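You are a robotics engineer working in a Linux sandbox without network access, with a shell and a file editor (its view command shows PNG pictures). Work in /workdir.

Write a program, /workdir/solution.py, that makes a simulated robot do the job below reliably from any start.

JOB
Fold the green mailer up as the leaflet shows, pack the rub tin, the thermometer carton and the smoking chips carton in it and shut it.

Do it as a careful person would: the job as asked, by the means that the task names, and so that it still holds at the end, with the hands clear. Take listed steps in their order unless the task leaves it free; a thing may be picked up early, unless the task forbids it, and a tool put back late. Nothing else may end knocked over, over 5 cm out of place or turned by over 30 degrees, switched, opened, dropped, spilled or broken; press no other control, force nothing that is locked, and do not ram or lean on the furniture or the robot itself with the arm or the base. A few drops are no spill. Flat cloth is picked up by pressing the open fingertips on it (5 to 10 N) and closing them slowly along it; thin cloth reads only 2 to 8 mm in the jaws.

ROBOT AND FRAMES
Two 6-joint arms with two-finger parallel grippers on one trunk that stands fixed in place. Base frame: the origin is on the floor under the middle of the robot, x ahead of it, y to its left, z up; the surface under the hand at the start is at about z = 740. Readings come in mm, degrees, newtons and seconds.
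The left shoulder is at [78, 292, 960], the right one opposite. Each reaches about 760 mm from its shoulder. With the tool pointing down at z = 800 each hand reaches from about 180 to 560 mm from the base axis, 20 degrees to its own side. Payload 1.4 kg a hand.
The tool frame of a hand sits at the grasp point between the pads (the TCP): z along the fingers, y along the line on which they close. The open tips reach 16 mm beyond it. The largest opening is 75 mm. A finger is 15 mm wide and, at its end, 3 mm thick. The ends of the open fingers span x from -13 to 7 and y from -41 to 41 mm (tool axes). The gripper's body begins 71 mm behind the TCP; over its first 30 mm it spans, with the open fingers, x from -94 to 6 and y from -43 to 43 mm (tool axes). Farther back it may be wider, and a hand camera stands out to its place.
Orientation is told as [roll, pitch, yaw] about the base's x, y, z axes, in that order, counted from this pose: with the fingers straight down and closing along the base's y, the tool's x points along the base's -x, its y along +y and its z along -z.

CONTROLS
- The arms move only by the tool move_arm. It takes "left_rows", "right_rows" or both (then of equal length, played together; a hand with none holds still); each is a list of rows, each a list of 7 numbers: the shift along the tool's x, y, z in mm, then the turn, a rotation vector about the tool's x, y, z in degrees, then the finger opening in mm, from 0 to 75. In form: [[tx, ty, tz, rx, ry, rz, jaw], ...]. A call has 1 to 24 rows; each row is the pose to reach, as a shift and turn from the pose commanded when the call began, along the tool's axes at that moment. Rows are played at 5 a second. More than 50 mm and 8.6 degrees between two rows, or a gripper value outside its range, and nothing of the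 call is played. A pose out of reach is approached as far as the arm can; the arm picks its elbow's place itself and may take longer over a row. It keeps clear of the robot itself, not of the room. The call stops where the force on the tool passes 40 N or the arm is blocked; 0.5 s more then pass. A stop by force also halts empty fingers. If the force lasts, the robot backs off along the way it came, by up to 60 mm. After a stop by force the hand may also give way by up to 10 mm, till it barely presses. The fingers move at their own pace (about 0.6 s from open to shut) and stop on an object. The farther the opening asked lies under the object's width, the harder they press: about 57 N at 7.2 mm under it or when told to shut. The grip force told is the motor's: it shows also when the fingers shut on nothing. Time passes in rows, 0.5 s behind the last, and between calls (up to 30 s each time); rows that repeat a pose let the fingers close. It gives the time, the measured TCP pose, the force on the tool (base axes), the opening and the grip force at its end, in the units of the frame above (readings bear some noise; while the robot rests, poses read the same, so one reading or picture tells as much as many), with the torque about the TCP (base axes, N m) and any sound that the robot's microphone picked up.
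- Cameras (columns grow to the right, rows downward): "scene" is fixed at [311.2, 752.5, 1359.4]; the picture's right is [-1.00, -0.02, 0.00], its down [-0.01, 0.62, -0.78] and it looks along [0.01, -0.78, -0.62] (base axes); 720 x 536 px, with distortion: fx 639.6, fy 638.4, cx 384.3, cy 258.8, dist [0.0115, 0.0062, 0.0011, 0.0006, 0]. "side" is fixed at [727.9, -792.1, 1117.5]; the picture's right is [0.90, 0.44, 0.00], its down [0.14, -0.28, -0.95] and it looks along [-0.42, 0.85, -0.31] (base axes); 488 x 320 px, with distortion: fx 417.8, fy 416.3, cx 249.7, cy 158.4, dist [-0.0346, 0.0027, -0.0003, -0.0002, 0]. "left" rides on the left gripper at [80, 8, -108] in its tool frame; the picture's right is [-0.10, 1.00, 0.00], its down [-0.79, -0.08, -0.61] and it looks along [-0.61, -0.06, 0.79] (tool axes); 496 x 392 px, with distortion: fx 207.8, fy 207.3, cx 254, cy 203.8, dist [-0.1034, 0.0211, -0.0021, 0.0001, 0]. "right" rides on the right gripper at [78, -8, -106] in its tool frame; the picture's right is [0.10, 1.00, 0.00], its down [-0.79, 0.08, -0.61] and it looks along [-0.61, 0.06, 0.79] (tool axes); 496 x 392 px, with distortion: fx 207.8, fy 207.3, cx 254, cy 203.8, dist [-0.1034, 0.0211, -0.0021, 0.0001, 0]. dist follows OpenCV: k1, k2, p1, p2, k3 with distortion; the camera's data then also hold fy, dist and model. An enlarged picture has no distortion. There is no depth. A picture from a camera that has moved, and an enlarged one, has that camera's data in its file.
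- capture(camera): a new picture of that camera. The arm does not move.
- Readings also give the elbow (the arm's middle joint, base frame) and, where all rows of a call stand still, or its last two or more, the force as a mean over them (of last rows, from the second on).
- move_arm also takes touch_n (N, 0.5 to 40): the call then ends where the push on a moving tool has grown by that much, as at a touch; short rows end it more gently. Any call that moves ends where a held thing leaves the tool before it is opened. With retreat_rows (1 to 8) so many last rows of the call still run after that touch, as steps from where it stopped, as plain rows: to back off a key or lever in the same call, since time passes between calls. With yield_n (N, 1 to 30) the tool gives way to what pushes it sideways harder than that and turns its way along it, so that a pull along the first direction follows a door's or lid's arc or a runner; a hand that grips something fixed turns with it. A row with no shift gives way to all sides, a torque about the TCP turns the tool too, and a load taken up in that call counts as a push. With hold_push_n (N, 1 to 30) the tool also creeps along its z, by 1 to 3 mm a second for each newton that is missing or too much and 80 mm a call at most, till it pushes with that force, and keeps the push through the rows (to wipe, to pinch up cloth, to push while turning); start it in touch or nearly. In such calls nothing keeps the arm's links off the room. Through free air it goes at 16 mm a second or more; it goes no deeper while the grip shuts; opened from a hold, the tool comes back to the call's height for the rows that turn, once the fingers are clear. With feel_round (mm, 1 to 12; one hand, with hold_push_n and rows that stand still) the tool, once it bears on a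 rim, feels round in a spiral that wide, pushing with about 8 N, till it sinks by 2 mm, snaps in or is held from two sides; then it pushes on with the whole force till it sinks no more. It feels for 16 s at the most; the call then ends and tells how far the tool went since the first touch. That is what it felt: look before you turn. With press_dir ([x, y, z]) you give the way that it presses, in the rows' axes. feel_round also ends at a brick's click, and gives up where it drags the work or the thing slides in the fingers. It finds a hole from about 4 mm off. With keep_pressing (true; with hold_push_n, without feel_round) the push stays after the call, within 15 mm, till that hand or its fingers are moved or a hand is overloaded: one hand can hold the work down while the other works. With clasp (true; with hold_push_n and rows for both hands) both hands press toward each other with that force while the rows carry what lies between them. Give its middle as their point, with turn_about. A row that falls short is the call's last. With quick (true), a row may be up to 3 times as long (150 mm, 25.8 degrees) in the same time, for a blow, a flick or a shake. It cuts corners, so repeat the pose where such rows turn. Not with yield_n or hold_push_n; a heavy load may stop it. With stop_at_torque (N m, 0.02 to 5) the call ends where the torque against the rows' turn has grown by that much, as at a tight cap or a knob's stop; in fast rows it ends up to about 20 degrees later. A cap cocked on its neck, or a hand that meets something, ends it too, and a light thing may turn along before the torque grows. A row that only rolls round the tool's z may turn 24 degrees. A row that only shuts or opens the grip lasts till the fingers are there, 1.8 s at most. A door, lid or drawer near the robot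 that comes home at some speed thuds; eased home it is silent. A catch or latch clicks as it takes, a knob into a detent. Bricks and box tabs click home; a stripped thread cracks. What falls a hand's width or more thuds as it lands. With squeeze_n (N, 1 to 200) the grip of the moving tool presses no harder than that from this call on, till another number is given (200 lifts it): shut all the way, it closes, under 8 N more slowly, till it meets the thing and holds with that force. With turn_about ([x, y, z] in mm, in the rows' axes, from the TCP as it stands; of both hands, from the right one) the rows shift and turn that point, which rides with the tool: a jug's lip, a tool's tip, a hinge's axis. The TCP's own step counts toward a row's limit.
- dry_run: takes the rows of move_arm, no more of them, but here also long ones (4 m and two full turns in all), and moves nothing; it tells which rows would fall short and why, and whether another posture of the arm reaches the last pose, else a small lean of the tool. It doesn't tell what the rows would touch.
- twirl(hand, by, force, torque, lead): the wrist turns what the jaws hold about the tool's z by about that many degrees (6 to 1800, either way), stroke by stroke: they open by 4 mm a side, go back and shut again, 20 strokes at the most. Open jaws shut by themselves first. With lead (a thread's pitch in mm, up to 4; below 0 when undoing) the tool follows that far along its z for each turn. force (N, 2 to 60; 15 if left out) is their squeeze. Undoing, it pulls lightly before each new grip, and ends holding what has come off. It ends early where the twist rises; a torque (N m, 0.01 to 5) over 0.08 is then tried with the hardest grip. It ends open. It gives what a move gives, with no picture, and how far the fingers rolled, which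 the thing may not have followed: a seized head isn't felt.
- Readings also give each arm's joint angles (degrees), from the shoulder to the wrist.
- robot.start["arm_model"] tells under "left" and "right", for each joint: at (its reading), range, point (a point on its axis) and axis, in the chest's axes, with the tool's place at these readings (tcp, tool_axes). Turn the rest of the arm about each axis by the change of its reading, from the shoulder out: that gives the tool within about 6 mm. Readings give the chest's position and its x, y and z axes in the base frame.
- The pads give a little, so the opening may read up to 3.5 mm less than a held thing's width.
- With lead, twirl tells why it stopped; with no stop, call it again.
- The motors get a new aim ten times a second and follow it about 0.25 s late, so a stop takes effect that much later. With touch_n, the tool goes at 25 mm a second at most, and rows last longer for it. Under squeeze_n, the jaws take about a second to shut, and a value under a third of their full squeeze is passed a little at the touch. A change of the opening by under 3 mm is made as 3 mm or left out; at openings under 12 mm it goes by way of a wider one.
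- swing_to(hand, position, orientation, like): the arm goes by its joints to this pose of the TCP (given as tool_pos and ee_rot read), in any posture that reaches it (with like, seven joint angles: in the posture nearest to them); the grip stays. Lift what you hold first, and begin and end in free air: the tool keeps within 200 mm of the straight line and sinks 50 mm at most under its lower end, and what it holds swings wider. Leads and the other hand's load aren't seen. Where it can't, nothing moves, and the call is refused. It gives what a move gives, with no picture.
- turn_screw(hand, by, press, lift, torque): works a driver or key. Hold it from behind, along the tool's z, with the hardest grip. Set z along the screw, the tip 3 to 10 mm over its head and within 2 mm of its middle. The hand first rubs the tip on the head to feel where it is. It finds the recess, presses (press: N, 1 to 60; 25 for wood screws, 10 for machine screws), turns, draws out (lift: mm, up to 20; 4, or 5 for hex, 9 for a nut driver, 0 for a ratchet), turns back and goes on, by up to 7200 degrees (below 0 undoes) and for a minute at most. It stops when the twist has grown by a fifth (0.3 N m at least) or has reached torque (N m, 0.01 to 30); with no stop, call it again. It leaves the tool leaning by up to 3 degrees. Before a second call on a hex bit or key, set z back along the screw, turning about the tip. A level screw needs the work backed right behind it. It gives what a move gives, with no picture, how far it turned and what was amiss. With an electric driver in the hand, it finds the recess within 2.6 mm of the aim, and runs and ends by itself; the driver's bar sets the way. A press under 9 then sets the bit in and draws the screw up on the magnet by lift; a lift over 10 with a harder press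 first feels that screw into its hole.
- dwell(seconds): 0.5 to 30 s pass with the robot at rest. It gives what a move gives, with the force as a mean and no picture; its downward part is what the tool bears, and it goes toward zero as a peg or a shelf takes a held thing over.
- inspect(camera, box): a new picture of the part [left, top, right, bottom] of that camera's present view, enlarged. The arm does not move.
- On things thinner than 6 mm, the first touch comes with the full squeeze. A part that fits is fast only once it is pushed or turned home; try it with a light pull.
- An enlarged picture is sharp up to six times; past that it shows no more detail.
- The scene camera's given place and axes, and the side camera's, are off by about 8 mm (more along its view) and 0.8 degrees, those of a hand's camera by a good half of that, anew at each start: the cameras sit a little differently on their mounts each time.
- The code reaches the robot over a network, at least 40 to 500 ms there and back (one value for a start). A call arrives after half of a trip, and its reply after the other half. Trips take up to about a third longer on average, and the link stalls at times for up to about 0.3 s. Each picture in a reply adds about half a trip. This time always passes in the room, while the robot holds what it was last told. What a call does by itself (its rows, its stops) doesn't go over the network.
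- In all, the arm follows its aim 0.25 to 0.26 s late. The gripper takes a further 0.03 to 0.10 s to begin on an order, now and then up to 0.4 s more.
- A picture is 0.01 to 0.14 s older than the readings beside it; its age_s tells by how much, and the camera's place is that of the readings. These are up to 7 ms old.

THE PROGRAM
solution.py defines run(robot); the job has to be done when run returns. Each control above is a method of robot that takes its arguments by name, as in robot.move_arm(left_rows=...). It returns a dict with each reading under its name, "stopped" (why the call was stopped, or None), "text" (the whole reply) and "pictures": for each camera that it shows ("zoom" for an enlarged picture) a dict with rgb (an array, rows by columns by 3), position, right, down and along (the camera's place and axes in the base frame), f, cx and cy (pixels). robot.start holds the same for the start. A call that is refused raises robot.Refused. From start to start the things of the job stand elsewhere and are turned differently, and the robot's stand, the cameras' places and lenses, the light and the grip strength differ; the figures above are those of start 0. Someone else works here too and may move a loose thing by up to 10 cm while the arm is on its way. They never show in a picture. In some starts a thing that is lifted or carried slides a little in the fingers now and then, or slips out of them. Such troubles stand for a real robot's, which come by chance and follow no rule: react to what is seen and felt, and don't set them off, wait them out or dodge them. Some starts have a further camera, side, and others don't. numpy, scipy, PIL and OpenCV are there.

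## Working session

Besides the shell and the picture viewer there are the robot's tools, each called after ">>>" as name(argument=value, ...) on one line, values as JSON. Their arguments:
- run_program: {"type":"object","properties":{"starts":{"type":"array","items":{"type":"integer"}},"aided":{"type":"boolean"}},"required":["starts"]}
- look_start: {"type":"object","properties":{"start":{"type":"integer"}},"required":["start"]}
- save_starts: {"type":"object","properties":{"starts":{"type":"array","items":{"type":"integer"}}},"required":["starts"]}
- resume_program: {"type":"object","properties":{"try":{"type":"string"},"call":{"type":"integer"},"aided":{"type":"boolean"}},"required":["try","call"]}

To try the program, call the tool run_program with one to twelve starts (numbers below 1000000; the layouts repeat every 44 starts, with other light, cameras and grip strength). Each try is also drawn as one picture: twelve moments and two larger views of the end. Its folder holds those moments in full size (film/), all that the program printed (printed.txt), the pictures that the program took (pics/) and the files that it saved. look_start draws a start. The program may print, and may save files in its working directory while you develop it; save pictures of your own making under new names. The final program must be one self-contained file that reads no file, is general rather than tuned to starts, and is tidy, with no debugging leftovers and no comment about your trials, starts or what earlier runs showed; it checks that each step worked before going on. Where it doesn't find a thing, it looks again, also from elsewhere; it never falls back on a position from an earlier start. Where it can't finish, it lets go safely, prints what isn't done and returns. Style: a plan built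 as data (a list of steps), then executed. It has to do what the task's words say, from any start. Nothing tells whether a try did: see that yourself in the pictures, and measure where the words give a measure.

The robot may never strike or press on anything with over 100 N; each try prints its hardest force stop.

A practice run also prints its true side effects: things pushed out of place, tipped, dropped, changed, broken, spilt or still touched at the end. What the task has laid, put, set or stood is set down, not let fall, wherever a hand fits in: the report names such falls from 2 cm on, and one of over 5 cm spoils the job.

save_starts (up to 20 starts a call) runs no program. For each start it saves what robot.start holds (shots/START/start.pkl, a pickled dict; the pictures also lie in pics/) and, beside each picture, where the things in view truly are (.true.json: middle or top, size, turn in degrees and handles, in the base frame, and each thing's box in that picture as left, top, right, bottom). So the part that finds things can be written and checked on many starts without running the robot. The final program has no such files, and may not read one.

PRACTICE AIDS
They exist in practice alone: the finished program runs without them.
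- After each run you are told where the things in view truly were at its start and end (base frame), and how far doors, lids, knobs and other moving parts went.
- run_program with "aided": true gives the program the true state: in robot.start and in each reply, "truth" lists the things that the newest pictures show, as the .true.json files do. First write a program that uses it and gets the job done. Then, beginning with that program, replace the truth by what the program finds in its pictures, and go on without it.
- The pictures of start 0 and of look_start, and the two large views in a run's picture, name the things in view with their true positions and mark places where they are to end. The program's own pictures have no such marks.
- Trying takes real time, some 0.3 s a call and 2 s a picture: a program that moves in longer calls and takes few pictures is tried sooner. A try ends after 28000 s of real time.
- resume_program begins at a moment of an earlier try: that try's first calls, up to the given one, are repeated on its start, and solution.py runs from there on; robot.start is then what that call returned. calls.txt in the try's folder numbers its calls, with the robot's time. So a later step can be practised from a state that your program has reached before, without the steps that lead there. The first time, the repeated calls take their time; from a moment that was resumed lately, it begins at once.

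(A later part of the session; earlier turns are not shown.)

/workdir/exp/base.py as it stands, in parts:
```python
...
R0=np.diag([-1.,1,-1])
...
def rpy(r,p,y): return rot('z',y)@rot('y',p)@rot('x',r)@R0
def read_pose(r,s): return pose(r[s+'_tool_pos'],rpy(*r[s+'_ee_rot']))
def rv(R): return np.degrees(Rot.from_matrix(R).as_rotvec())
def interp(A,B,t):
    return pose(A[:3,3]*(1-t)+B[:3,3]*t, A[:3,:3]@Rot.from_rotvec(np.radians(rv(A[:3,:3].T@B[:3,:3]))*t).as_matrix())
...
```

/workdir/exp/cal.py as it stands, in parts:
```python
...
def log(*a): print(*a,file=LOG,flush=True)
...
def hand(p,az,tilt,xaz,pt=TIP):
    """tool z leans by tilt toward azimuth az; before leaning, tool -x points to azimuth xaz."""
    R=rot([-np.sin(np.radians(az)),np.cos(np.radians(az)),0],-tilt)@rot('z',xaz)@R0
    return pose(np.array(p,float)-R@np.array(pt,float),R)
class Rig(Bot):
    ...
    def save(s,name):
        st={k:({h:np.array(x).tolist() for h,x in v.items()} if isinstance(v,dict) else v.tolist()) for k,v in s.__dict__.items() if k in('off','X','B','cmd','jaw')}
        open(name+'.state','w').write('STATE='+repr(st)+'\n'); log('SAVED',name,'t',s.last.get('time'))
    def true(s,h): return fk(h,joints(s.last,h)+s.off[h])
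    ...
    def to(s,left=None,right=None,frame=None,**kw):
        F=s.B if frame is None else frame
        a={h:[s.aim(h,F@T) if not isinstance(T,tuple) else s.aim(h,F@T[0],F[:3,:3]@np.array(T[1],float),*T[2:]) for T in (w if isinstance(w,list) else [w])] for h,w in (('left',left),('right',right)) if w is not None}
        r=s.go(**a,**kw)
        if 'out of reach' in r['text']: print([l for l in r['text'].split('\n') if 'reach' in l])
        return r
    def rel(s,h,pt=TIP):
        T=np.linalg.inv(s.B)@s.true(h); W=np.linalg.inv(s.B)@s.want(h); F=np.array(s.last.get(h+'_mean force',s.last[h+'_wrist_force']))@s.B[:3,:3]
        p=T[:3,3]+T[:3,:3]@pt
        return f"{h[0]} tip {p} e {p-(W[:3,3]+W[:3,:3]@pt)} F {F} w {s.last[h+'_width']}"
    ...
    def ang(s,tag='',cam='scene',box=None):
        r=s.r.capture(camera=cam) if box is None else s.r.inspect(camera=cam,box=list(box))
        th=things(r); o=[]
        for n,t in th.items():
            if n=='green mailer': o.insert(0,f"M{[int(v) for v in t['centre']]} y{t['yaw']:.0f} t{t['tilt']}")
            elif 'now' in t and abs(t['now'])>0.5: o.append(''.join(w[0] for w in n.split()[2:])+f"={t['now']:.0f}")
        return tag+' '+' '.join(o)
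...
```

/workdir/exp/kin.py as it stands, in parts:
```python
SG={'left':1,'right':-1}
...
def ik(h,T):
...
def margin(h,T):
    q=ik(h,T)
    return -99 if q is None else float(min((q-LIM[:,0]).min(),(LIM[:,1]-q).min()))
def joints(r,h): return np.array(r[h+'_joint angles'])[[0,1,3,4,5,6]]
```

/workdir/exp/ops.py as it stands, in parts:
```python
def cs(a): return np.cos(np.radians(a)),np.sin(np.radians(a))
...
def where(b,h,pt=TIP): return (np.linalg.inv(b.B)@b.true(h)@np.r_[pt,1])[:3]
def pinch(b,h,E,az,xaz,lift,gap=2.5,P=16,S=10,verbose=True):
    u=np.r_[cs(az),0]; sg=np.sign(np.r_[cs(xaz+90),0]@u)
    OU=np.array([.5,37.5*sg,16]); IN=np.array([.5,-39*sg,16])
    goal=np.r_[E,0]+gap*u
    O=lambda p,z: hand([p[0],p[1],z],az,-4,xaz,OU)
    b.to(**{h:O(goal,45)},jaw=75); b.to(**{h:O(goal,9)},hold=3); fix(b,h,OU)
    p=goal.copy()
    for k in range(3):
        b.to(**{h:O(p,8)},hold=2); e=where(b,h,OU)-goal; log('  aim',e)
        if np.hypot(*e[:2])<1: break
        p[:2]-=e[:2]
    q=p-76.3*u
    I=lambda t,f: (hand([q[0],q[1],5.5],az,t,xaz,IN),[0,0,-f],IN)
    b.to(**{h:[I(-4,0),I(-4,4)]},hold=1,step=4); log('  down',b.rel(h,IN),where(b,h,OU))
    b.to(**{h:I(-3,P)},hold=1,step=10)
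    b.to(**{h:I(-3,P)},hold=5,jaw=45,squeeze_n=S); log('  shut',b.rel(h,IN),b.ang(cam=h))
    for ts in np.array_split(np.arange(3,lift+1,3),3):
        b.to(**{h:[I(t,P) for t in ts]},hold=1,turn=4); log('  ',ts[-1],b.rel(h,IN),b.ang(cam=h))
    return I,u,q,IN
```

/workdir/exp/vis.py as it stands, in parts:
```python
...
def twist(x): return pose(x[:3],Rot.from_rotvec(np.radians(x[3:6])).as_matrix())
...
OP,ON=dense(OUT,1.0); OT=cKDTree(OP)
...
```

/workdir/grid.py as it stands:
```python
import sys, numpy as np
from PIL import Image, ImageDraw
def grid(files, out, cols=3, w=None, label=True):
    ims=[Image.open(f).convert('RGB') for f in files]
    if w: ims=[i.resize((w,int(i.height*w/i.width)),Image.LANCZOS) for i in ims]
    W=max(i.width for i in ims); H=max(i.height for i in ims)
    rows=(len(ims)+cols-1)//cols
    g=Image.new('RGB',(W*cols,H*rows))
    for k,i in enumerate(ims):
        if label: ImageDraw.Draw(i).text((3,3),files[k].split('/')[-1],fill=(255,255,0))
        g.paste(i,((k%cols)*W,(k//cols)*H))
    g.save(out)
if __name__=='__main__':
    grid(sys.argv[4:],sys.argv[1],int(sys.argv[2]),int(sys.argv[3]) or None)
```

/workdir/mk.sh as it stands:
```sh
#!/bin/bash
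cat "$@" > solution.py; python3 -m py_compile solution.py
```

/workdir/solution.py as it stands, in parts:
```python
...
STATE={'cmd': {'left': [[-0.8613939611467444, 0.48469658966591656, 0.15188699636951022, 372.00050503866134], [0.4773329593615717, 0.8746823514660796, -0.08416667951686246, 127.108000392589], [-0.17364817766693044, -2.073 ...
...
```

>>> resume_program(try="008_start16", call=12, aided=true)

```text
start 16: the program ran to its end; ended at 42 s after 23 calls; force stops 0; side effects: none; picture: runs/019_start16/film.png
truly, at the start (base frame, mm): green mailer middle [384.0, 6.0, 741.0], turned -92.0 degrees; rub tin middle [377.0, 312.0, 748.0], turned 58.0 degrees; green mailer inside top [388.0, 6.0, 743.0], turned -92.0 degrees; thermometer carton middle [599.0, -280.0, 748.0], turned 98.0 degrees; smoking chips carton middle [612.0, 310.0, 748.0], turned -140.0 degrees; green mailer left wall top middle [391.0, 174.0, 741.0], turned to -0.0 degrees (shut 90.0, open 0.0); green mailer left outer wall middle [389.0, 135.0, 741.0], turned to -0.0 degrees (shut 90.0, open 0.0); green mailer left inner wall middle [393.0, 212.0, 741.0], turned to -0.0 degrees (shut 90.0, open 0.0); green mailer left front ear middle [303.0, 123.0, 741.0], turned to -0.0 degrees (shut 90.0, open 0.0); green mailer right front ear middle [294.0, -103.0, 741.0], turned to -0.0 degrees (shut 90.0, open 0.0); green mailer left back ear middle [474.0, 116.0, 741.0], turned to 0.0 degrees (shut 90.0, open 0.0); green mailer front wall middle [297.0, 10.0, 741.0], turned to 0.0 degrees (shut 90.0, open 0.0); green mailer right outer wall middle [379.0, -122.0, 741.0], turned to -0.0 degrees (shut 90.0, open 0.0); green mailer right wall top middle [377.0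, -161.0, 741.0], turned to -0.0 degrees (shut 90.0, open 0.0); green mailer back wall middle [471.0, 3.0, 741.0], turned to -0.0 degrees (shut 90.0, open 0.0); green mailer right inner wall middle [376.0, -199.0, 741.0], turned to -0.0 degrees (shut 90.0, open 0.0)
truly, at the end (base frame, mm): green mailer middle [383.0, 5.0, 745.0], turned -93.0 degrees; rub tin middle [377.0, 312.0, 748.0], turned 58.0 degrees; green mailer inside top [387.0, 5.0, 746.0], turned -93.0 degrees; thermometer carton middle [599.0, -280.0, 748.0], turned 98.0 degrees; smoking chips carton middle [612.0, 310.0, 748.0], turned -140.0 degrees; green mailer right inner wall middle [373.0, -201.0, 745.0], turned to 0.0 degrees (shut 90.0, open 0.0); green mailer right wall top middle [375.0, -163.0, 745.0], turned to 0.1 degrees (shut 90.0, open 0.0); green mailer right back ear middle [463.0, -112.0, 742.0], turned to 0.3 degrees (shut 90.0, open 0.0); green mailer right outer wall middle [377.0, -124.0, 745.0], turned to -0.0 degrees (shut 90.0, open 0.0); green mailer left inner wall middle [392.0, 210.0, 745.0], turned to -0.0 degrees (shut 90.0, open 0.0); green mailer right lid wing middle [549.0, -111.0, 742.0], turned to -0.0 degrees (shut 90.0, open 0.0); green mailer left wall top middle [390.0, 173.0, 745.0], turned to -0.0 degrees (shut 90.0, open 0.0); green mailer left outer wall middle [388.0, 134.0, 745.0], turned to 0.0 degrees (shut 90.0, open 0.0); green mailer left front ear middle [302.0, 121.0, 751.0], turned to 0.0 degrees (shut 90.0, open 0.0); green mailer right front ear middle [292.0, -104.0, 751.0], turned to 0.0 degrees (shut 90.0, open 0.0); green mailer left back ear middle [473.0, 114.0, 742.0], turned to -0.0 degrees (shut 90.0, open 0.0)
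truly, parts that move: green mailer left wall top turns from 90 (shut) to 0 (open) degrees: -0 at the start, -0 to -0 on the way, -0 at the end; green mailer left outer wall turns from 90 (shut) to 0 (open) degrees: -0 at the start, -0 to -0 on the way, 0 at the end; green mailer left inner wall turns from 90 (shut) to 0 (open) degrees: -0 at the start, -0 to -0 on the way, -0 at the end; green mailer left front ear turns from 90 (shut) to 0 (open) degrees: -0 at the start, -0 to -0 on the way, 0 at the end; green mailer right front ear turns from 90 (shut) to 0 (open) degrees: -0 at the start, -0 to -0 on the way, 0 at the end; green mailer left back ear turns from 90 (shut) to 0 (open) degrees: 0 at the start, 0 to 0 on the way, -0 at the end; green mailer front wall turns from 90 (shut) to 0 (open) degrees: 0 at the start, 0 to 0 on the way, 0 at the end; green mailer right outer wall turns from 90 (shut) to 0 (open) degrees: -0 at the start, -0 to -0 on the way, -0 at the end
```

```bash
cd /workdir && d=$(ls -d runs/* | tail -1); echo $d; cat $d/log.txt
```

```text
runs/019_start16
  fix right 917 [-1.7  0.1  3.7] [ 0.  -0.2  0.2]
  aim [-1.   0.   7.6]
  down r tip [108.7  48.    7.4] e [-1.5  3.5 13.6] F [-1.8  1.5  4.1] w 74.9 [108.9 124.3   2.6]
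  shut r tip [107.9  47.6   3.9] e [-4.3 11.4 44.3] F [-0.9 -0.5 16. ] w 69.6  M[386, 6, 742] y-92 t0
   18 r tip [106.9  44.9   1.8] e [-15.9  40.3  39.6] F [-1.1  3.  16.2] w 68.9  M[385, 6, 742] y-92 t0 rbe=9 bw=19
   36 r tip [107.9  39.4  -5.3] e [-24.6  52.1  40.9] F [-3.5  2.6 11.5] w 45.1  M[384, 7, 742] y-92 t0 bw=4 l=-1
   54 r tip [106.4  39.8  -9.4] e [-31.2  52.   47.9] F [-1.5  3.6  8.9] w 44.9  M[384, 7, 742] y-92 t0 bw=4 l=-1
 M[384, 7, 742] y-92 t0 bw=4 l=-1  M[384, 7, 742] y-92 t0 bw=4 l=-1
r tip [108.3  38.8  -3.1] e [-12.4  24.4  21.9] F [ 0.8 -1.7  6.2] w 45.5  M[384, 7, 742] y-92 t0 bw=4 l=-1
r tip [107.3  50.7   4.7] e [-5.8 13.8  8.8] F [-2.4  2.2  0.9] w 74.3  M[383, 7, 742] y-92 t0 bw=4 l=-1
r tip [199.8  45.7  23.5] e [-0.2 -0.5 -1.5] F [-1.8  2.3 -0.9] w 74.6  M[383, 5, 745] y-93 t4
SAVED f t 41.4
```

```bash
cd /workdir && cat runs/019_start16/calls.txt | sed -n 13,26p; cat > exp/e10.py <<'E'
def run(robot):
    b=Rig(robot,STATE)
    b.to(left=hand([-220,-20,120],30,25,60))
    I,u,q,IN=pinch(b,'right',[110,120],90,180,9)
    for t in range(12,40,4):
        b.to(right=I(t,16),hold=1); log(t,b.rel('right',IN),b.ang(cam='right',box=[150,130,360,296]))
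    b.save('f')
E
./mk.sh exp/base.py exp/kin.py exp/vis.py exp/cal.py exp/ops.py runs/008_start16/a.state exp/e10.py
```

```text
13 12.4 s move_arm
14 14.8 s move_arm
15 16.4 s move_arm
16 16.5 s capture
17 17.8 s move_arm
18 19.7 s move_arm
19 21.3 s move_arm
20 27.9 s move_arm
21 28.0 s capture
22 30.2 s move_arm
23 30.3 s capture
24 32.3 s move_arm
25 32.4 s capture
26 34.4 s move_arm
```

>>> resume_program(try="008_start16", call=12, aided=true)

```text
start 16: the program ran to its end; ended at 42 s after 31 calls; force stops 0; side effects: gift mailer right back ear is still touched; gift mailer right side is still touched; picture: runs/020_start16/film.png
truly, at the start (base frame, mm): green mailer middle [384.0, 6.0, 741.0], turned -92.0 degrees; rub tin middle [377.0, 312.0, 748.0], turned 58.0 degrees; green mailer inside top [388.0, 6.0, 743.0], turned -92.0 degrees; thermometer carton middle [599.0, -280.0, 748.0], turned 98.0 degrees; smoking chips carton middle [612.0, 310.0, 748.0], turned -140.0 degrees; green mailer left wall top middle [391.0, 174.0, 741.0], turned to -0.0 degrees (shut 90.0, open 0.0); green mailer left outer wall middle [389.0, 135.0, 741.0], turned to -0.0 degrees (shut 90.0, open 0.0); green mailer left inner wall middle [393.0, 212.0, 741.0], turned to -0.0 degrees (shut 90.0, open 0.0); green mailer left front ear middle [303.0, 123.0, 741.0], turned to -0.0 degrees (shut 90.0, open 0.0); green mailer right front ear middle [294.0, -103.0, 741.0], turned to -0.0 degrees (shut 90.0, open 0.0); green mailer left back ear middle [474.0, 116.0, 741.0], turned to 0.0 degrees (shut 90.0, open 0.0); green mailer front wall middle [297.0, 10.0, 741.0], turned to 0.0 degrees (shut 90.0, open 0.0); green mailer right outer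 wall middle [379.0, -122.0, 741.0], turned to -0.0 degrees (shut 90.0, open 0.0); green mailer right wall top middle [377.0, -161.0, 741.0], turned to -0.0 degrees (shut 90.0, open 0.0); green mailer back wall middle [471.0, 3.0, 741.0], turned to -0.0 degrees (shut 90.0, open 0.0); green mailer right inner wall middle [376.0, -199.0, 741.0], turned to -0.0 degrees (shut 90.0, open 0.0)
truly, at the end (base frame, mm): green mailer middle [384.0, 6.0, 742.0], turned -92.0 degrees; rub tin middle [377.0, 312.0, 748.0], turned 58.0 degrees; green mailer inside top [388.0, 6.0, 743.0], turned -92.0 degrees; thermometer carton middle [599.0, -280.0, 748.0], turned 98.0 degrees; smoking chips carton middle [612.0, 310.0, 748.0], turned -140.0 degrees; green mailer right back ear middle [458.0, -109.0, 763.0], turned to 6.5 degrees (shut 90.0, open 0.0); green mailer right outer wall middle [379.0, -122.0, 741.0], turned to 0.0 degrees (shut 90.0, open 0.0); green mailer right lid wing middle [530.0, -108.0, 811.0], turned to 0.0 degrees (shut 90.0, open 0.0); green mailer right wall top middle [378.0, -161.0, 741.0], turned to 0.1 degrees (shut 90.0, open 0.0); green mailer back wall middle [465.0, 3.0, 762.0], turned to 35.2 degrees (shut 90.0, open 0.0); green mailer right inner wall middle [376.0, -199.0, 742.0], turned to -0.0 degrees (shut 90.0, open 0.0); green mailer left inner wall middle [392.0, 212.0, 742.0], turned to -0.0 degrees (shut 90.0, open 0.0); green mailer lid middle [535.0, 0.0, 811.0], turned to -0.2 degrees (shut 90.0, open 0.0); green mailer left wall top middle [391.0, 174.0, 742.0], turned to -0.0 degrees (shut 90.0, open 0.0); green mailer right front ear middle [295.0, -103.0, 742.0], turned to 0.3 degrees (shut 90.0, open 0.0); green mailer left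 outer wall middle [389.0, 135.0, 742.0], turned to -0.0 degrees (shut 90.0, open 0.0)
truly, parts that move: green mailer left wall top turns from 90 (shut) to 0 (open) degrees: -0 at the start, -0 to -0 on the way, -0 at the end; green mailer left outer wall turns from 90 (shut) to 0 (open) degrees: -0 at the start, -0 to -0 on the way, -0 at the end; green mailer left inner wall turns from 90 (shut) to 0 (open) degrees: -0 at the start, -0 to -0 on the way, -0 at the end; green mailer left front ear turns from 90 (shut) to 0 (open) degrees: -0 at the start, -0 to -0 on the way, -0 at the end; green mailer right front ear turns from 90 (shut) to 0 (open) degrees: -0 at the start, -0 to 0.3 on the way, 0.3 at the end; green mailer left back ear turns from 90 (shut) to 0 (open) degrees: 0 at the start, 0 to 0 on the way, 0 at the end; green mailer front wall turns from 90 (shut) to 0 (open) degrees: 0 at the start, 0 to 0 on the way, 0 at the end; green mailer right outer wall turns from 90 (shut) to 0 (open) degrees: -0 at the start, -0 to 0.2 on the way, 0 at the end
```

```bash
cd /workdir && d=$(ls -d runs/* | tail -1); echo $d; cat $d/log.txt; python3 grid.py v/a.png 3 500 $(ls $d/pics/*zoom.png | head -6)
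```

```text
runs/020_start16
  fix right 908 [-1.7  0.4  3.7] [ 0.1 -0.2  0.2]
  aim [-1.1  0.2  7.1]
  aim [-0.1 -1.5  5.5]
  aim [ 0.7 -0.5  5.5]
  down r tip [108.7  48.9   7.1] e [-2.6  3.1 13.3] F [ 0.3 -2.4  4.5] w 74.9 [108.7 125.2   2.2]
  shut r tip [108.2  48.7   3.5] e [-5.1 11.3 44.1] F [-1.4  0.1 16. ] w 67.6  M[386, 6, 742] y-92 t0
   3 r tip [108.3  48.1   3.5] e [-7.6 20.1 41.6] F [-4.2  4.7 14.4] w 67.5  M[386, 6, 742] y-92 t0 rbe=2 bw=5
   6 r tip [107.   47.5   3.3] e [-10.4  24.2  40.7] F [-2.2  2.6 15.6] w 67.3  M[386, 6, 742] y-92 t0 rbe=4 bw=8
   9 r tip [106.2  46.8   2.9] e [-12.8  28.1  39.9] F [-2.9  5.3 14.7] w 67.3  M[386, 6, 742] y-92 t0 rbe=6 bw=10
12 r tip [106.4  47.3   2.7] e [-14.1  33.   39.7] F [-2.2  1.6 15.8] w 67.2  M[386, 6, 742] y-92 t0 rbe=7 bw=13
16 r tip [106.9  46.6   1.7] e [-15.8  38.1  39.2] F [-1.7  1.9 15.9] w 67.1  M[386, 6, 742] y-92 t0 rbe=8 bw=17
20 r tip [106.8  46.1   1.6] e [-18.2  43.   40.1] F [-2.5  2.2 16.4] w 66.9  M[386, 6, 742] y-92 t0 rbe=9 bw=21
24 r tip [107.2  46.5   0.9] e [-20.   48.1  40.8] F [-1.8  2.9 15.5] w 66.6  M[386, 6, 742] y-92 t0 rbe=9 bw=25
28 r tip [106.4  46.3   0.1] e [-23.1  52.   41.9] F [-0.9  2.9 12.7] w 64.0  M[384, 6, 742] y-92 t0 rbe=7 bw=27
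32 r tip [106.5  46.5  -0.3] e [-25.1  55.6  43.6] F [-1.8  2.2 14.2] w 64.0  M[384, 6, 742] y-92 t0 rbe=7 bw=31
36 r tip [107.3  46.3  -1.2] e [-26.2  57.9  45.2] F [-1.6  1.8 13.9] w 63.8  M[384, 6, 742] y-92 t0 rbe=6 bw=35
SAVED f t 41.9
```

View /workdir/v/a.png

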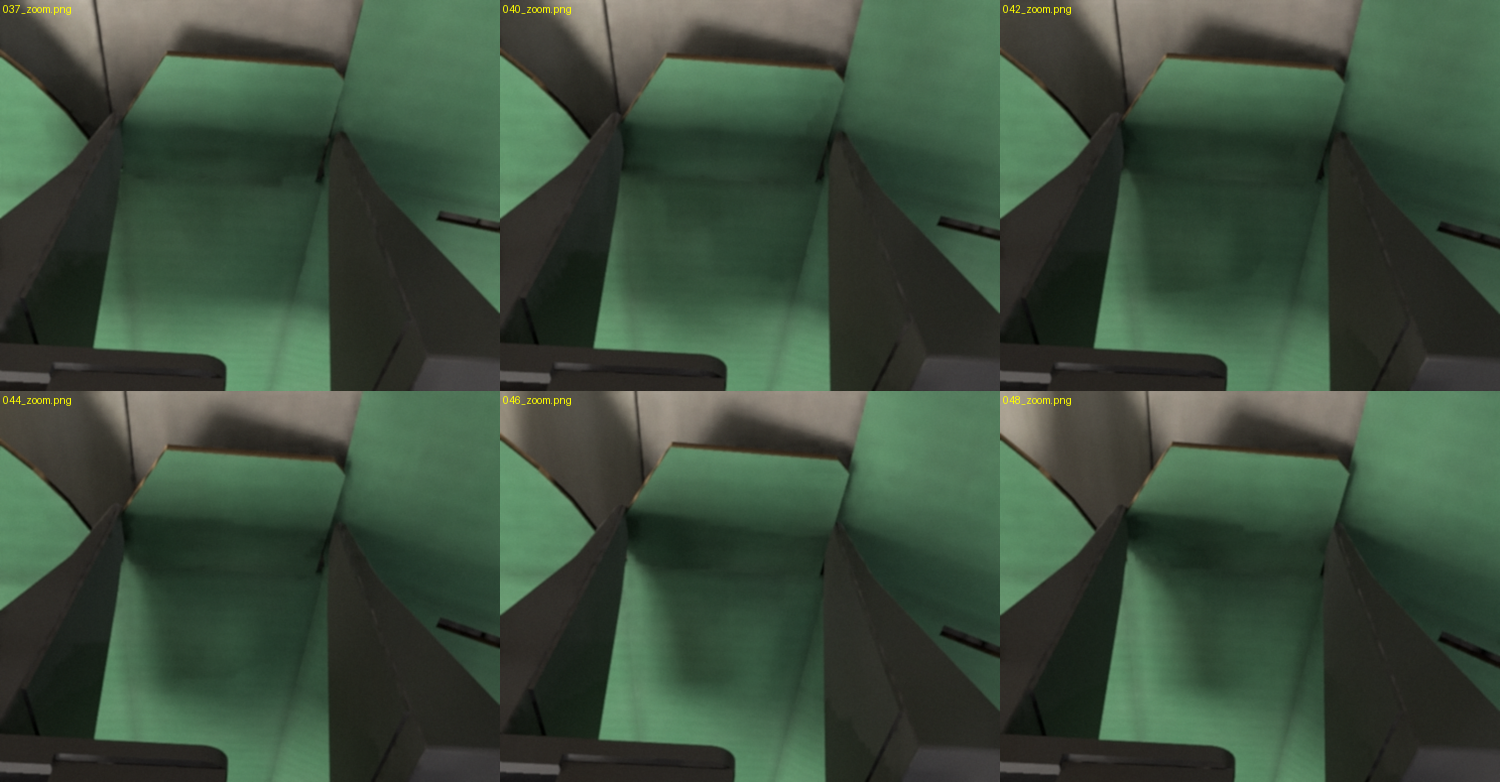

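```bash
cd /workdir
sed -i 's/gap=2.5,P=16,S=10/gap=1.5,P=24,S=8/; s/hold=5,jaw=45/hold=1,jaw=45/' exp/ops.py
cat >> exp/ops.py <<'E'
def hold(b,h,x,y=0,P=20,lean=30,jaw=60):
    az=0 if h=='left' else 180; PT=np.array([6.5,0,16])
    H=lambda z: hand([x,y,z],az,lean,az,PT)
    b.to(**{h:H(50)},jaw=jaw); b.to(**{h:H(8)},hold=1); b.to(**{h:(H(5),[0,0,-4],PT)},step=4,hold=1); b.to(**{h:(H(5),[0,0,-P],PT)},step=10,hold=1); log('hold',b.rel(h,PT))
def stick(p,az,tilt): return hand(p,az,tilt,az-90)
E
cat > exp/e10.py <<'E'
def run(robot):
    b=Rig(robot,STATE)
    hold(b,'left',-200)
    I,u,q,IN=pinch(b,'right',[110,120],90,180,48)
    b.to(right=I(48,8),jaw=75,hold=1); log(b.rel('right',IN),b.ang(cam='right'))
    b.to(right=[hand([q[0]+5,q[1]-20,30],90,48,180,IN),hand([170,40,70],120,48,130,IN)],step=15); log(b.rel('right',IN),b.ang(cam='right'))
    b.to(right=[stick([180,150,70],160,62),stick([170,158,12],160,62)],jaw=0,hold=2); log(b.rel('right'),b.ang(cam='right'))
    b.save('g')
    def W(a,r=130,x=90,d=5):
        c,s=cs(a); return stick([x,51.5+r*c+d*s,1.5+r*s-d*c],np.interp(a,[20,170],[160,178]),np.interp(a,[90,170],[62,45]))
    b.to(right=stick([95,178,12],160,62),step=12,hold=1); log(b.rel('right'),b.ang(cam='right'))
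    a0=15
    for a in (35,60,90,120,150,165,175):
        b.to(right=[W(t) for t in np.linspace(a0,a,5)],step=15,hold=1); a0=a; log(a,b.rel('right'),b.ang())
    b.to(right=[W(t) for t in np.linspace(175,75,12)],step=20,hold=1); log(b.rel('right'),b.rel('left'),b.ang())
    b.to(right=stick([190,90,130],170,62)); log(b.ang(),b.ang(cam='side'))
    b.save('h')
E
./mk.sh exp/base.py exp/kin.py exp/vis.py exp/cal.py exp/ops.py runs/008_start16/a.state exp/e10.py
cat > mock.py <<'E'
# dry check of solution.py with an ideal arm: reports IK/limit/row errors only
import sys,numpy as np,os
os.chdir('/tmp'); open('log.txt','w').close()
exec(open('/workdir/solution.py').read())
class Mock:
    def __init__(s):
        s.T={h:np.array(STATE['cmd'][h]) for h in SG}; s.w=dict(STATE['jaw']); s.t=0; s.start=s.rep(); s.m=99
    def rep(s):
        r={'stopped':None,'text':'','time':s.t,'truth':[]}
        for h in SG:
            e=Rot.from_matrix(s.T[h][:3,:3]@R0.T).as_euler('xyz',degrees=True); q=ik(h,s.T[h])
            r.update({h+'_tool_pos':s.T[h][:3,3],h+'_ee_rot':e,h+'_width':s.w[h],h+'_wrist_force':[0,0,0],h+'_gripper_force':0,h+'_joint angles':np.insert(q,2,0)})
        return r
    def move_arm(s,**k):
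        for h in SG:
            A=s.T[h]; q0=ik(h,A)
            for row in k.get(h+'_rows',[]):
                T=A@twist(np.array(row[:6])); q=ik(h,T)
                if margin(h,T)<1: print('BAD',h,T[:3,3],q)
                elif np.abs(q-q0).max()>25: print('JUMP',h,T[:3,3],q0,q)
                s.T[h]=T; s.w[h]=row[6]; q0=q if q is not None else q0
        return s.rep()
    def capture(s,**k): return s.rep()
    inspect=dwell=capture
def fix(*a,**k): pass
run(Mock()); print('mock ok')
E
python3 mock.py
```

```text
mock ok
```

>>> resume_program(try="008_start16", call=12, aided=true)

```text
start 16: the program ran to its end; ended at 76 s after 46 calls; force stops 0; side effects: gift mailer left inner is still touched; picture: runs/021_start16/film.png
truly, at the start (base frame, mm): green mailer middle [384.0, 6.0, 741.0], turned -92.0 degrees; rub tin middle [377.0, 312.0, 748.0], turned 58.0 degrees; green mailer inside top [388.0, 6.0, 743.0], turned -92.0 degrees; thermometer carton middle [599.0, -280.0, 748.0], turned 98.0 degrees; smoking chips carton middle [612.0, 310.0, 748.0], turned -140.0 degrees; green mailer left wall top middle [391.0, 174.0, 741.0], turned to -0.0 degrees (shut 90.0, open 0.0); green mailer left outer wall middle [389.0, 135.0, 741.0], turned to -0.0 degrees (shut 90.0, open 0.0); green mailer left inner wall middle [393.0, 212.0, 741.0], turned to -0.0 degrees (shut 90.0, open 0.0); green mailer left front ear middle [303.0, 123.0, 741.0], turned to -0.0 degrees (shut 90.0, open 0.0); green mailer right front ear middle [294.0, -103.0, 741.0], turned to -0.0 degrees (shut 90.0, open 0.0); green mailer left back ear middle [474.0, 116.0, 741.0], turned to 0.0 degrees (shut 90.0, open 0.0); green mailer front wall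 middle [297.0, 10.0, 741.0], turned to 0.0 degrees (shut 90.0, open 0.0); green mailer right outer wall middle [379.0, -122.0, 741.0], turned to -0.0 degrees (shut 90.0, open 0.0); green mailer right wall top middle [377.0, -161.0, 741.0], turned to -0.0 degrees (shut 90.0, open 0.0); green mailer back wall middle [471.0, 3.0, 741.0], turned to -0.0 degrees (shut 90.0, open 0.0); green mailer right inner wall middle [376.0, -199.0, 741.0], turned to -0.0 degrees (shut 90.0, open 0.0)
truly, at the end (base frame, mm): green mailer middle [386.0, 6.0, 742.0], turned -92.0 degrees; rub tin middle [377.0, 312.0, 748.0], turned 58.0 degrees; green mailer inside top [390.0, 6.0, 743.0], turned -92.0 degrees; thermometer carton middle [601.0, -279.0, 748.0], turned 98.0 degrees; smoking chips carton middle [612.0, 310.0, 748.0], turned -140.0 degrees; green mailer left inner wall middle [393.0, 212.0, 741.0], turned to 0.3 degrees (shut 90.0, open 0.0); green mailer left wall top middle [391.0, 174.0, 741.0], turned to -0.3 degrees (shut 90.0, open 0.0); green mailer left outer wall middle [390.0, 135.0, 742.0], turned to 0.0 degrees (shut 90.0, open 0.0); green mailer left back ear middle [474.0, 116.0, 750.0], turned to 0.1 degrees (shut 90.0, open 0.0); green mailer left front ear middle [304.0, 121.0, 742.0], turned to 1.3 degrees (shut 90.0, open 0.0); green mailer right back ear middle [466.0, -110.0, 750.0], turned to 0.0 degrees (shut 90.0, open 0.0); green mailer right inner wall middle [379.0, -200.0, 743.0], turned to 0.8 degrees (shut 90.0, open 0.0); green mailer right wall top middle [380.0, -162.0, 742.0], turned to 0.7 degrees (shut 90.0, open 0.0); green mailer right lid wing middle [550.0, -108.0, 770.0], turned to 0.9 degrees (shut 90.0, open 0.0); green mailer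 right outer wall middle [381.0, -123.0, 742.0], turned to 0.0 degrees (shut 90.0, open 0.0); green mailer left lid wing middle [558.0, 108.0, 769.0], turned to 0.0 degrees (shut 90.0, open 0.0)
truly, parts that move: green mailer left wall top turns from 90 (shut) to 0 (open) degrees: -0 at the start, -0.3 to 3.7 on the way, -0.3 at the end; green mailer left outer wall turns from 90 (shut) to 0 (open) degrees: -0 at the start, -2.3 to 5.1 on the way, 0 at the end; green mailer left inner wall turns from 90 (shut) to 0 (open) degrees: -0 at the start, -0 to 3.3 on the way, 0.3 at the end; green mailer left front ear turns from 90 (shut) to 0 (open) degrees: -0 at the start, -0 to 1.6 on the way, 1.3 at the end; green mailer right front ear turns from 90 (shut) to 0 (open) degrees: -0 at the start, -0 to 0.6 on the way, 0.5 at the end; green mailer left back ear turns from 90 (shut) to 0 (open) degrees: 0 at the start, 0 to 0.1 on the way, 0.1 at the end; green mailer front wall turns from 90 (shut) to 0 (open) degrees: 0 at the start, 0 to 0 on the way, 0 at the end; green mailer right outer wall turns from 90 (shut) to 0 (open) degrees: -0 at the start, -1 to 0.7 on the way, 0 at the end
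```

```bash
cd /workdir && d=$(ls -d runs/* | tail -1); echo $d; cat $d/log.txt; python3 grid.py v/a.png 3 500 $(ls $d/pics/*scene.png | head -9)
```

```text
runs/021_start16
hold l tip [-202.2   -2.5    4. ] e [19.4 42.4 37.5] F [ 1.2  0.6 22.5] w 59.9
  fix right 911 [-1.   0.4  3.9] [ 0.1 -0.1  0.2]
  aim [-1.  -0.6  9.1]
  aim [-0.5  0.2  9.1]
  down r tip [109.3  46.1   7.2] e [-1.9  2.  13.4] F [-3.4  2.9  5.6] w 74.8 [109.4 122.5   2.1]
  shut r tip [108.7  45.4   3. ] e [-6.5 16.1 65.9] F [-0.1 -3.1 22.9] w 70.7  M[385, 6, 742] y-92 t0
   18 r tip [109.2  40.9  -0.1] e [-22.   59.1  56.3] F [-1.2  0.7 23.7] w 69.9  M[385, 6, 742] y-92 t0 rbe=9 bw=19
   33 r tip [110.5  39.7  -2.8] e [-33.7  82.1  61. ] F [-1.2  2.  22.4] w 66.6  M[384, 6, 742] y-92 t0 rbe=9 bw=33
   48 r tip [109.5  41.7  -4.8] e [-44.6  91.5  72. ] F [-1.1  2.6 20.8] w 63.8  M[384, 6, 743] y-92 t1 rbe=8 liw=1 lwt=1 low=-2 row=1 bw=48
r tip [106.   49.5   2.8] e [-17.1  32.5  29.1] F [0.9 3.  4.7] w 74.3  M[384, 6, 742] y-92 t0 low=-1 bw=12
r tip [171.   38.5  68.7] e [ 1.  -1.5 -1.3] F [-1.   1.2 -1. ] w 74.8  M[383, 6, 742] y-93 t0 rfe=1
r tip [171.1 158.3  13.9] e [1.1 0.3 1.9] F [ 0.3 -1.7  1. ] w 13.4  M[383, 6, 742] y-93 t0 l=-1
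SAVED g t 50.2
r tip [ 98.9 176.5  12. ] e [ 3.9 -1.5 -0. ] F [ 1.8 -1.2  0. ] w 0.0  M[386, 7, 751] y-92 t5 liw=1 rlw=1 lwt=1 low=3 l=-1 lfe=2 bw=14 row=-1
35 r tip [ 92.9 162.6  65.5] e [ 2.9  1.8 -6.5] F [-0.5  3.  -0.6] w 0.0  M[386, 9, 770] y-92 t12 liw=3 rlw=3 lwt=4 low=5 l=-1 lfe=1 bw=18 row=-1
60 r tip [ 90.9 123.8 106.9] e [ 0.9  3.  -4.7] F [-0.5  1.9 -1.3] w 0.0  M[386, 6, 742] y-92 t0 rlw=1 lfe=1 l=-1 bw=14 rwt=1
90 r tip [ 91.3  57.4 129.3] e [ 1.3  0.9 -2.2] F [-0.1  5.  -1.8] w 0.0  M[386, 6, 742] y-92 t0 lfe=1 rlw=1 rwt=1 bw=14 riw=1
120 r tip [ 91.   -9.8 115.6] e [ 1.  -0.6 -1. ] F [-0.1  2.1 -0.6] w 0.0  M[386, 6, 742] y-92 t0 lfe=1 rwt=1 riw=1
150 r tip [ 90.6 -58.7  72.9] e [ 0.6 -0.1  2.1] F [-0.2 -0.5 -0.1] w 0.0  M[386, 6, 742] y-92 t0 rwt=1 lfe=1 riw=1
165 r tip [ 88.5 -72.5  43.2] e [-1.5  0.3  3.2] F [ 0.7 -1.2  1.6] w 0.0  M[386, 6, 742] y-92 t0 rwt=1 lfe=1 riw=1
175 r tip [ 89.8 -77.5  21.3] e [-0.2  0.   3.4] F [ 0.8 -0.5  0.5] w 0.0  M[386, 6, 742] y-92 t0 rwt=1 lfe=1 riw=1
r tip [ 89.5  87.4 126.8] e [-0.5 -2.5  1. ] F [-0.4 -3.2  0.5] w 0.0 l tip [-195.6   -0.6    3.1] e [20.3 42.2 38. ] F [ 0.2  0.1 22.3] w 59.9  M[386, 6, 742] y-92 t0 lfe=1 rlw=1 bw=14 rwt=1 l=-1
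 M[386, 6, 742] y-92 t0 lfe=1 riw=1 rwt=1 rlw=1  M[386, 6, 742] y-92 t0 lfe=1 riw=1 rwt=1 rlw=1
SAVED h t 75.9
```

View /workdir/v/a.png

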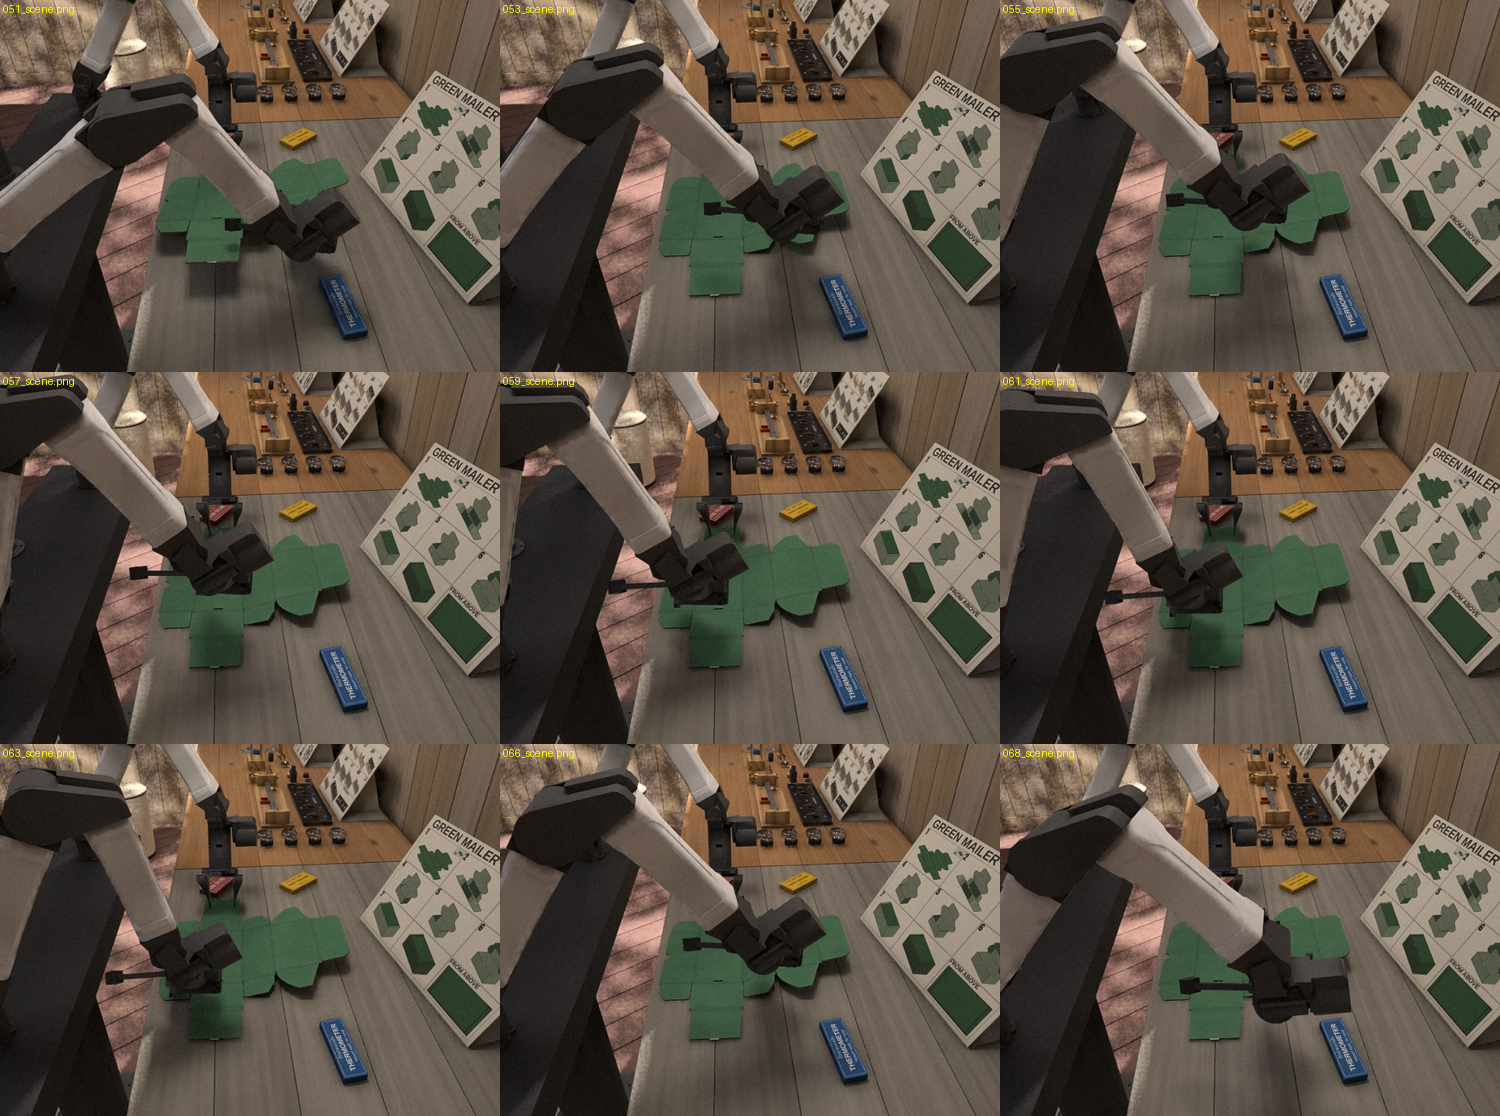

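```bash
cd /workdir
cat >> exp/ops.py <<'E'
def pin(b,h,x,y,P=20,az=40,lean=35,xaz=30):
    if h=='right': az,xaz=180-az,180-xaz
    PT=np.array([6.5,0,16]); H=lambda z: hand([x,y,z],az,lean,xaz,PT)
    b.to(**{h:H(60)},jaw=0); b.to(**{h:H(9)},hold=1); b.to(**{h:(H(5),[0,0,-4],PT)},step=4); b.to(**{h:(H(5),[0,0,-P],PT)},step=10,hold=1); log('pin',b.rel(h,PT))
def lift(b,h,up=50,d=(0,0)):
    T=np.linalg.inv(b.B)@b.true(h); U=T.copy(); U[:3,3]+=[0,0,8]; V=T.copy(); V[:3,3]+=[*d,up]
    b.to(**{h:U},step=12); b.to(**{h:V})
E
cat > exp/e10.py <<'E'
def run(robot):
    b=Rig(robot,STATE)
    pin(b,'left',-50,0)
    I,u,q,IN=pinch(b,'right',[110,120],90,180,48,S=7)
    b.to(right=I(48,8),jaw=75,hold=1); log(b.rel('right',IN),b.ang(cam='right'))
    b.to(right=[hand([q[0]+5,q[1]-20,30],90,48,180,IN),hand([170,40,70],120,48,130,IN)],step=15)
    b.to(right=[stick([180,150,70],160,62),stick([170,158,12],160,62)],jaw=0,hold=2); log(b.rel('right'),b.ang(cam='right'))
    b.save('g')
    def W(a,r=130,x=85,d=5):
        c,s=cs(a); return stick([x,51.5+r*c+d*s,1.5+r*s-d*c],np.interp(a,[20,170],[160,178]),np.interp(a,[90,170],[62,45]))
    b.to(right=stick([90,178,10],160,62),step=12,hold=1); log(b.rel('right'),b.ang(cam='right'))
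    a0=10
    for a in (35,60,95):
        b.to(right=[W(t) for t in np.linspace(a0,a,5)],step=15,hold=1); a0=a; log(a,b.rel('right'),b.ang(cam='right'),b.ang(cam='side'))
    b.to(right=[W(t) for t in np.linspace(95,35,8)],step=20,hold=1); log(b.rel('right'),b.rel('left'),b.ang(cam='right'))
    lift(b,'left',50,(-120,0)); hold(b,'left',-200); log(b.ang(cam='right'))
    b.save('h'); a0=35
    for a in (90,120,150,165,175):
        b.to(right=[W(t) for t in np.linspace(a0,a,5)],step=15,hold=1); a0=a; log(a,b.rel('right'),b.ang(cam='right'),b.ang(cam='side'))
    b.to(right=[W(t) for t in np.linspace(175,70,12)],step=20,hold=1); log(b.rel('right'),b.rel('left'),b.ang())
    b.to(right=stick([190,100,125],170,62)); log(b.ang(cam='right'),b.ang(cam='side'))
    b.save('i')
E
./mk.sh exp/base.py exp/kin.py exp/vis.py exp/cal.py exp/ops.py runs/008_start16/a.state exp/e10.py; python3 mock.py
```

```text
mock ok
```

>>> resume_program(try="008_start16", call=12, aided=true)

```text
start 16: the program ran to its end; ended at 92 s after 64 calls; force stops 0; side effects: gift mailer left inner is still touched; picture: runs/022_start16/film.png
truly, at the start (base frame, mm): green mailer middle [384.0, 6.0, 741.0], turned -92.0 degrees; rub tin middle [377.0, 312.0, 748.0], turned 58.0 degrees; green mailer inside top [388.0, 6.0, 743.0], turned -92.0 degrees; thermometer carton middle [599.0, -280.0, 748.0], turned 98.0 degrees; smoking chips carton middle [612.0, 310.0, 748.0], turned -140.0 degrees; green mailer left wall top middle [391.0, 174.0, 741.0], turned to -0.0 degrees (shut 90.0, open 0.0); green mailer left outer wall middle [389.0, 135.0, 741.0], turned to -0.0 degrees (shut 90.0, open 0.0); green mailer left inner wall middle [393.0, 212.0, 741.0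], turned to -0.0 degrees (shut 90.0, open 0.0); green mailer left front ear middle [303.0, 123.0, 741.0], turned to -0.0 degrees (shut 90.0, open 0.0); green mailer right front ear middle [294.0, -103.0, 741.0], turned to -0.0 degrees (shut 90.0, open 0.0); green mailer left back ear middle [474.0, 116.0, 741.0], turned to 0.0 degrees (shut 90.0, open 0.0); green mailer front wall middle [297.0, 10.0, 741.0], turned to 0.0 degrees (shut 90.0, open 0.0); green mailer right outer wall middle [379.0, -122.0, 741.0], turned to -0.0 degrees (shut 90.0, open 0.0); green mailer right wall top middle [377.0, -161.0, 741.0], turned to -0.0 degrees (shut 90.0, open 0.0); green mailer back wall middle [471.0, 3.0, 741.0], turned to -0.0 degrees (shut 90.0, open 0.0); green mailer right inner wall middle [376.0, -199.0, 741.0], turned to -0.0 degrees (shut 90.0, open 0.0)
truly, at the end (base frame, mm): green mailer middle [389.0, 9.0, 742.0], turned -87.0 degrees; rub tin middle [377.0, 312.0, 748.0], turned 58.0 degrees; green mailer inside top [393.0, 10.0, 743.0], turned -87.0 degrees; thermometer carton middle [601.0, -276.0, 748.0], turned 96.0 degrees; smoking chips carton middle [612.0, 310.0, 748.0], turned -140.0 degrees; green mailer left inner wall middle [378.0, 215.0, 741.0], turned to 0.3 degrees (shut 90.0, open 0.0); green mailer left wall top middle [380.0, 177.0, 741.0], turned to -0.3 degrees (shut 90.0, open 0.0); green mailer left outer wall middle [382.0, 138.0, 742.0], turned to -0.0 degrees (shut 90.0, open 0.0); green mailer left back ear middle [467.0, 126.0, 751.0], turned to 0.0 degrees (shut 90.0, open 0.0); green mailer left front ear middle [298.0, 117.0, 742.0], turned to 0.0 degrees (shut 90.0, open 0.0); green mailer right inner wall middle [400.0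, -196.0, 742.0], turned to -0.0 degrees (shut 90.0, open 0.0); green mailer right wall top middle [398.0, -158.0, 742.0], turned to 0.1 degrees (shut 90.0, open 0.0); green mailer right back ear middle [479.0, -99.0, 751.0], turned to -0.2 degrees (shut 90.0, open 0.0); green mailer right lid wing middle [557.0, -86.0, 789.0], turned to 31.7 degrees (shut 90.0, open 0.0); green mailer right outer wall middle [396.0, -119.0, 742.0], turned to 0.0 degrees (shut 90.0, open 0.0); green mailer left lid wing middle [550.0, 126.0, 776.0], turned to -0.0 degrees (shut 90.0, open 0.0)
truly, parts that move: green mailer left wall top turns from 90 (shut) to 0 (open) degrees: -0 at the start, -0.4 to -0 on the way, -0.3 at the end; green mailer left outer wall turns from 90 (shut) to 0 (open) degrees: -0 at the start, -0 to 0.3 on the way, -0 at the end; green mailer left inner wall turns from 90 (shut) to 0 (open) degrees: -0 at the start, -0.4 to 0.3 on the way, 0.3 at the end; green mailer left front ear turns from 90 (shut) to 0 (open) degrees: -0 at the start, -0 to -0 on the way, 0 at the end; green mailer right front ear turns from 90 (shut) to 0 (open) degrees: -0 at the start, -0 to -0 on the way, 0 at the end; green mailer left back ear turns from 90 (shut) to 0 (open) degrees: 0 at the start, 0 to 0 on the way, 0 at the end; green mailer front wall turns from 90 (shut) to 0 (open) degrees: 0 at the start, 0 to 0 on the way, 0 at the end; green mailer right outer wall turns from 90 (shut) to 0 (open) degrees: -0 at the start, -0 to -0 on the way, 0 at the end
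```

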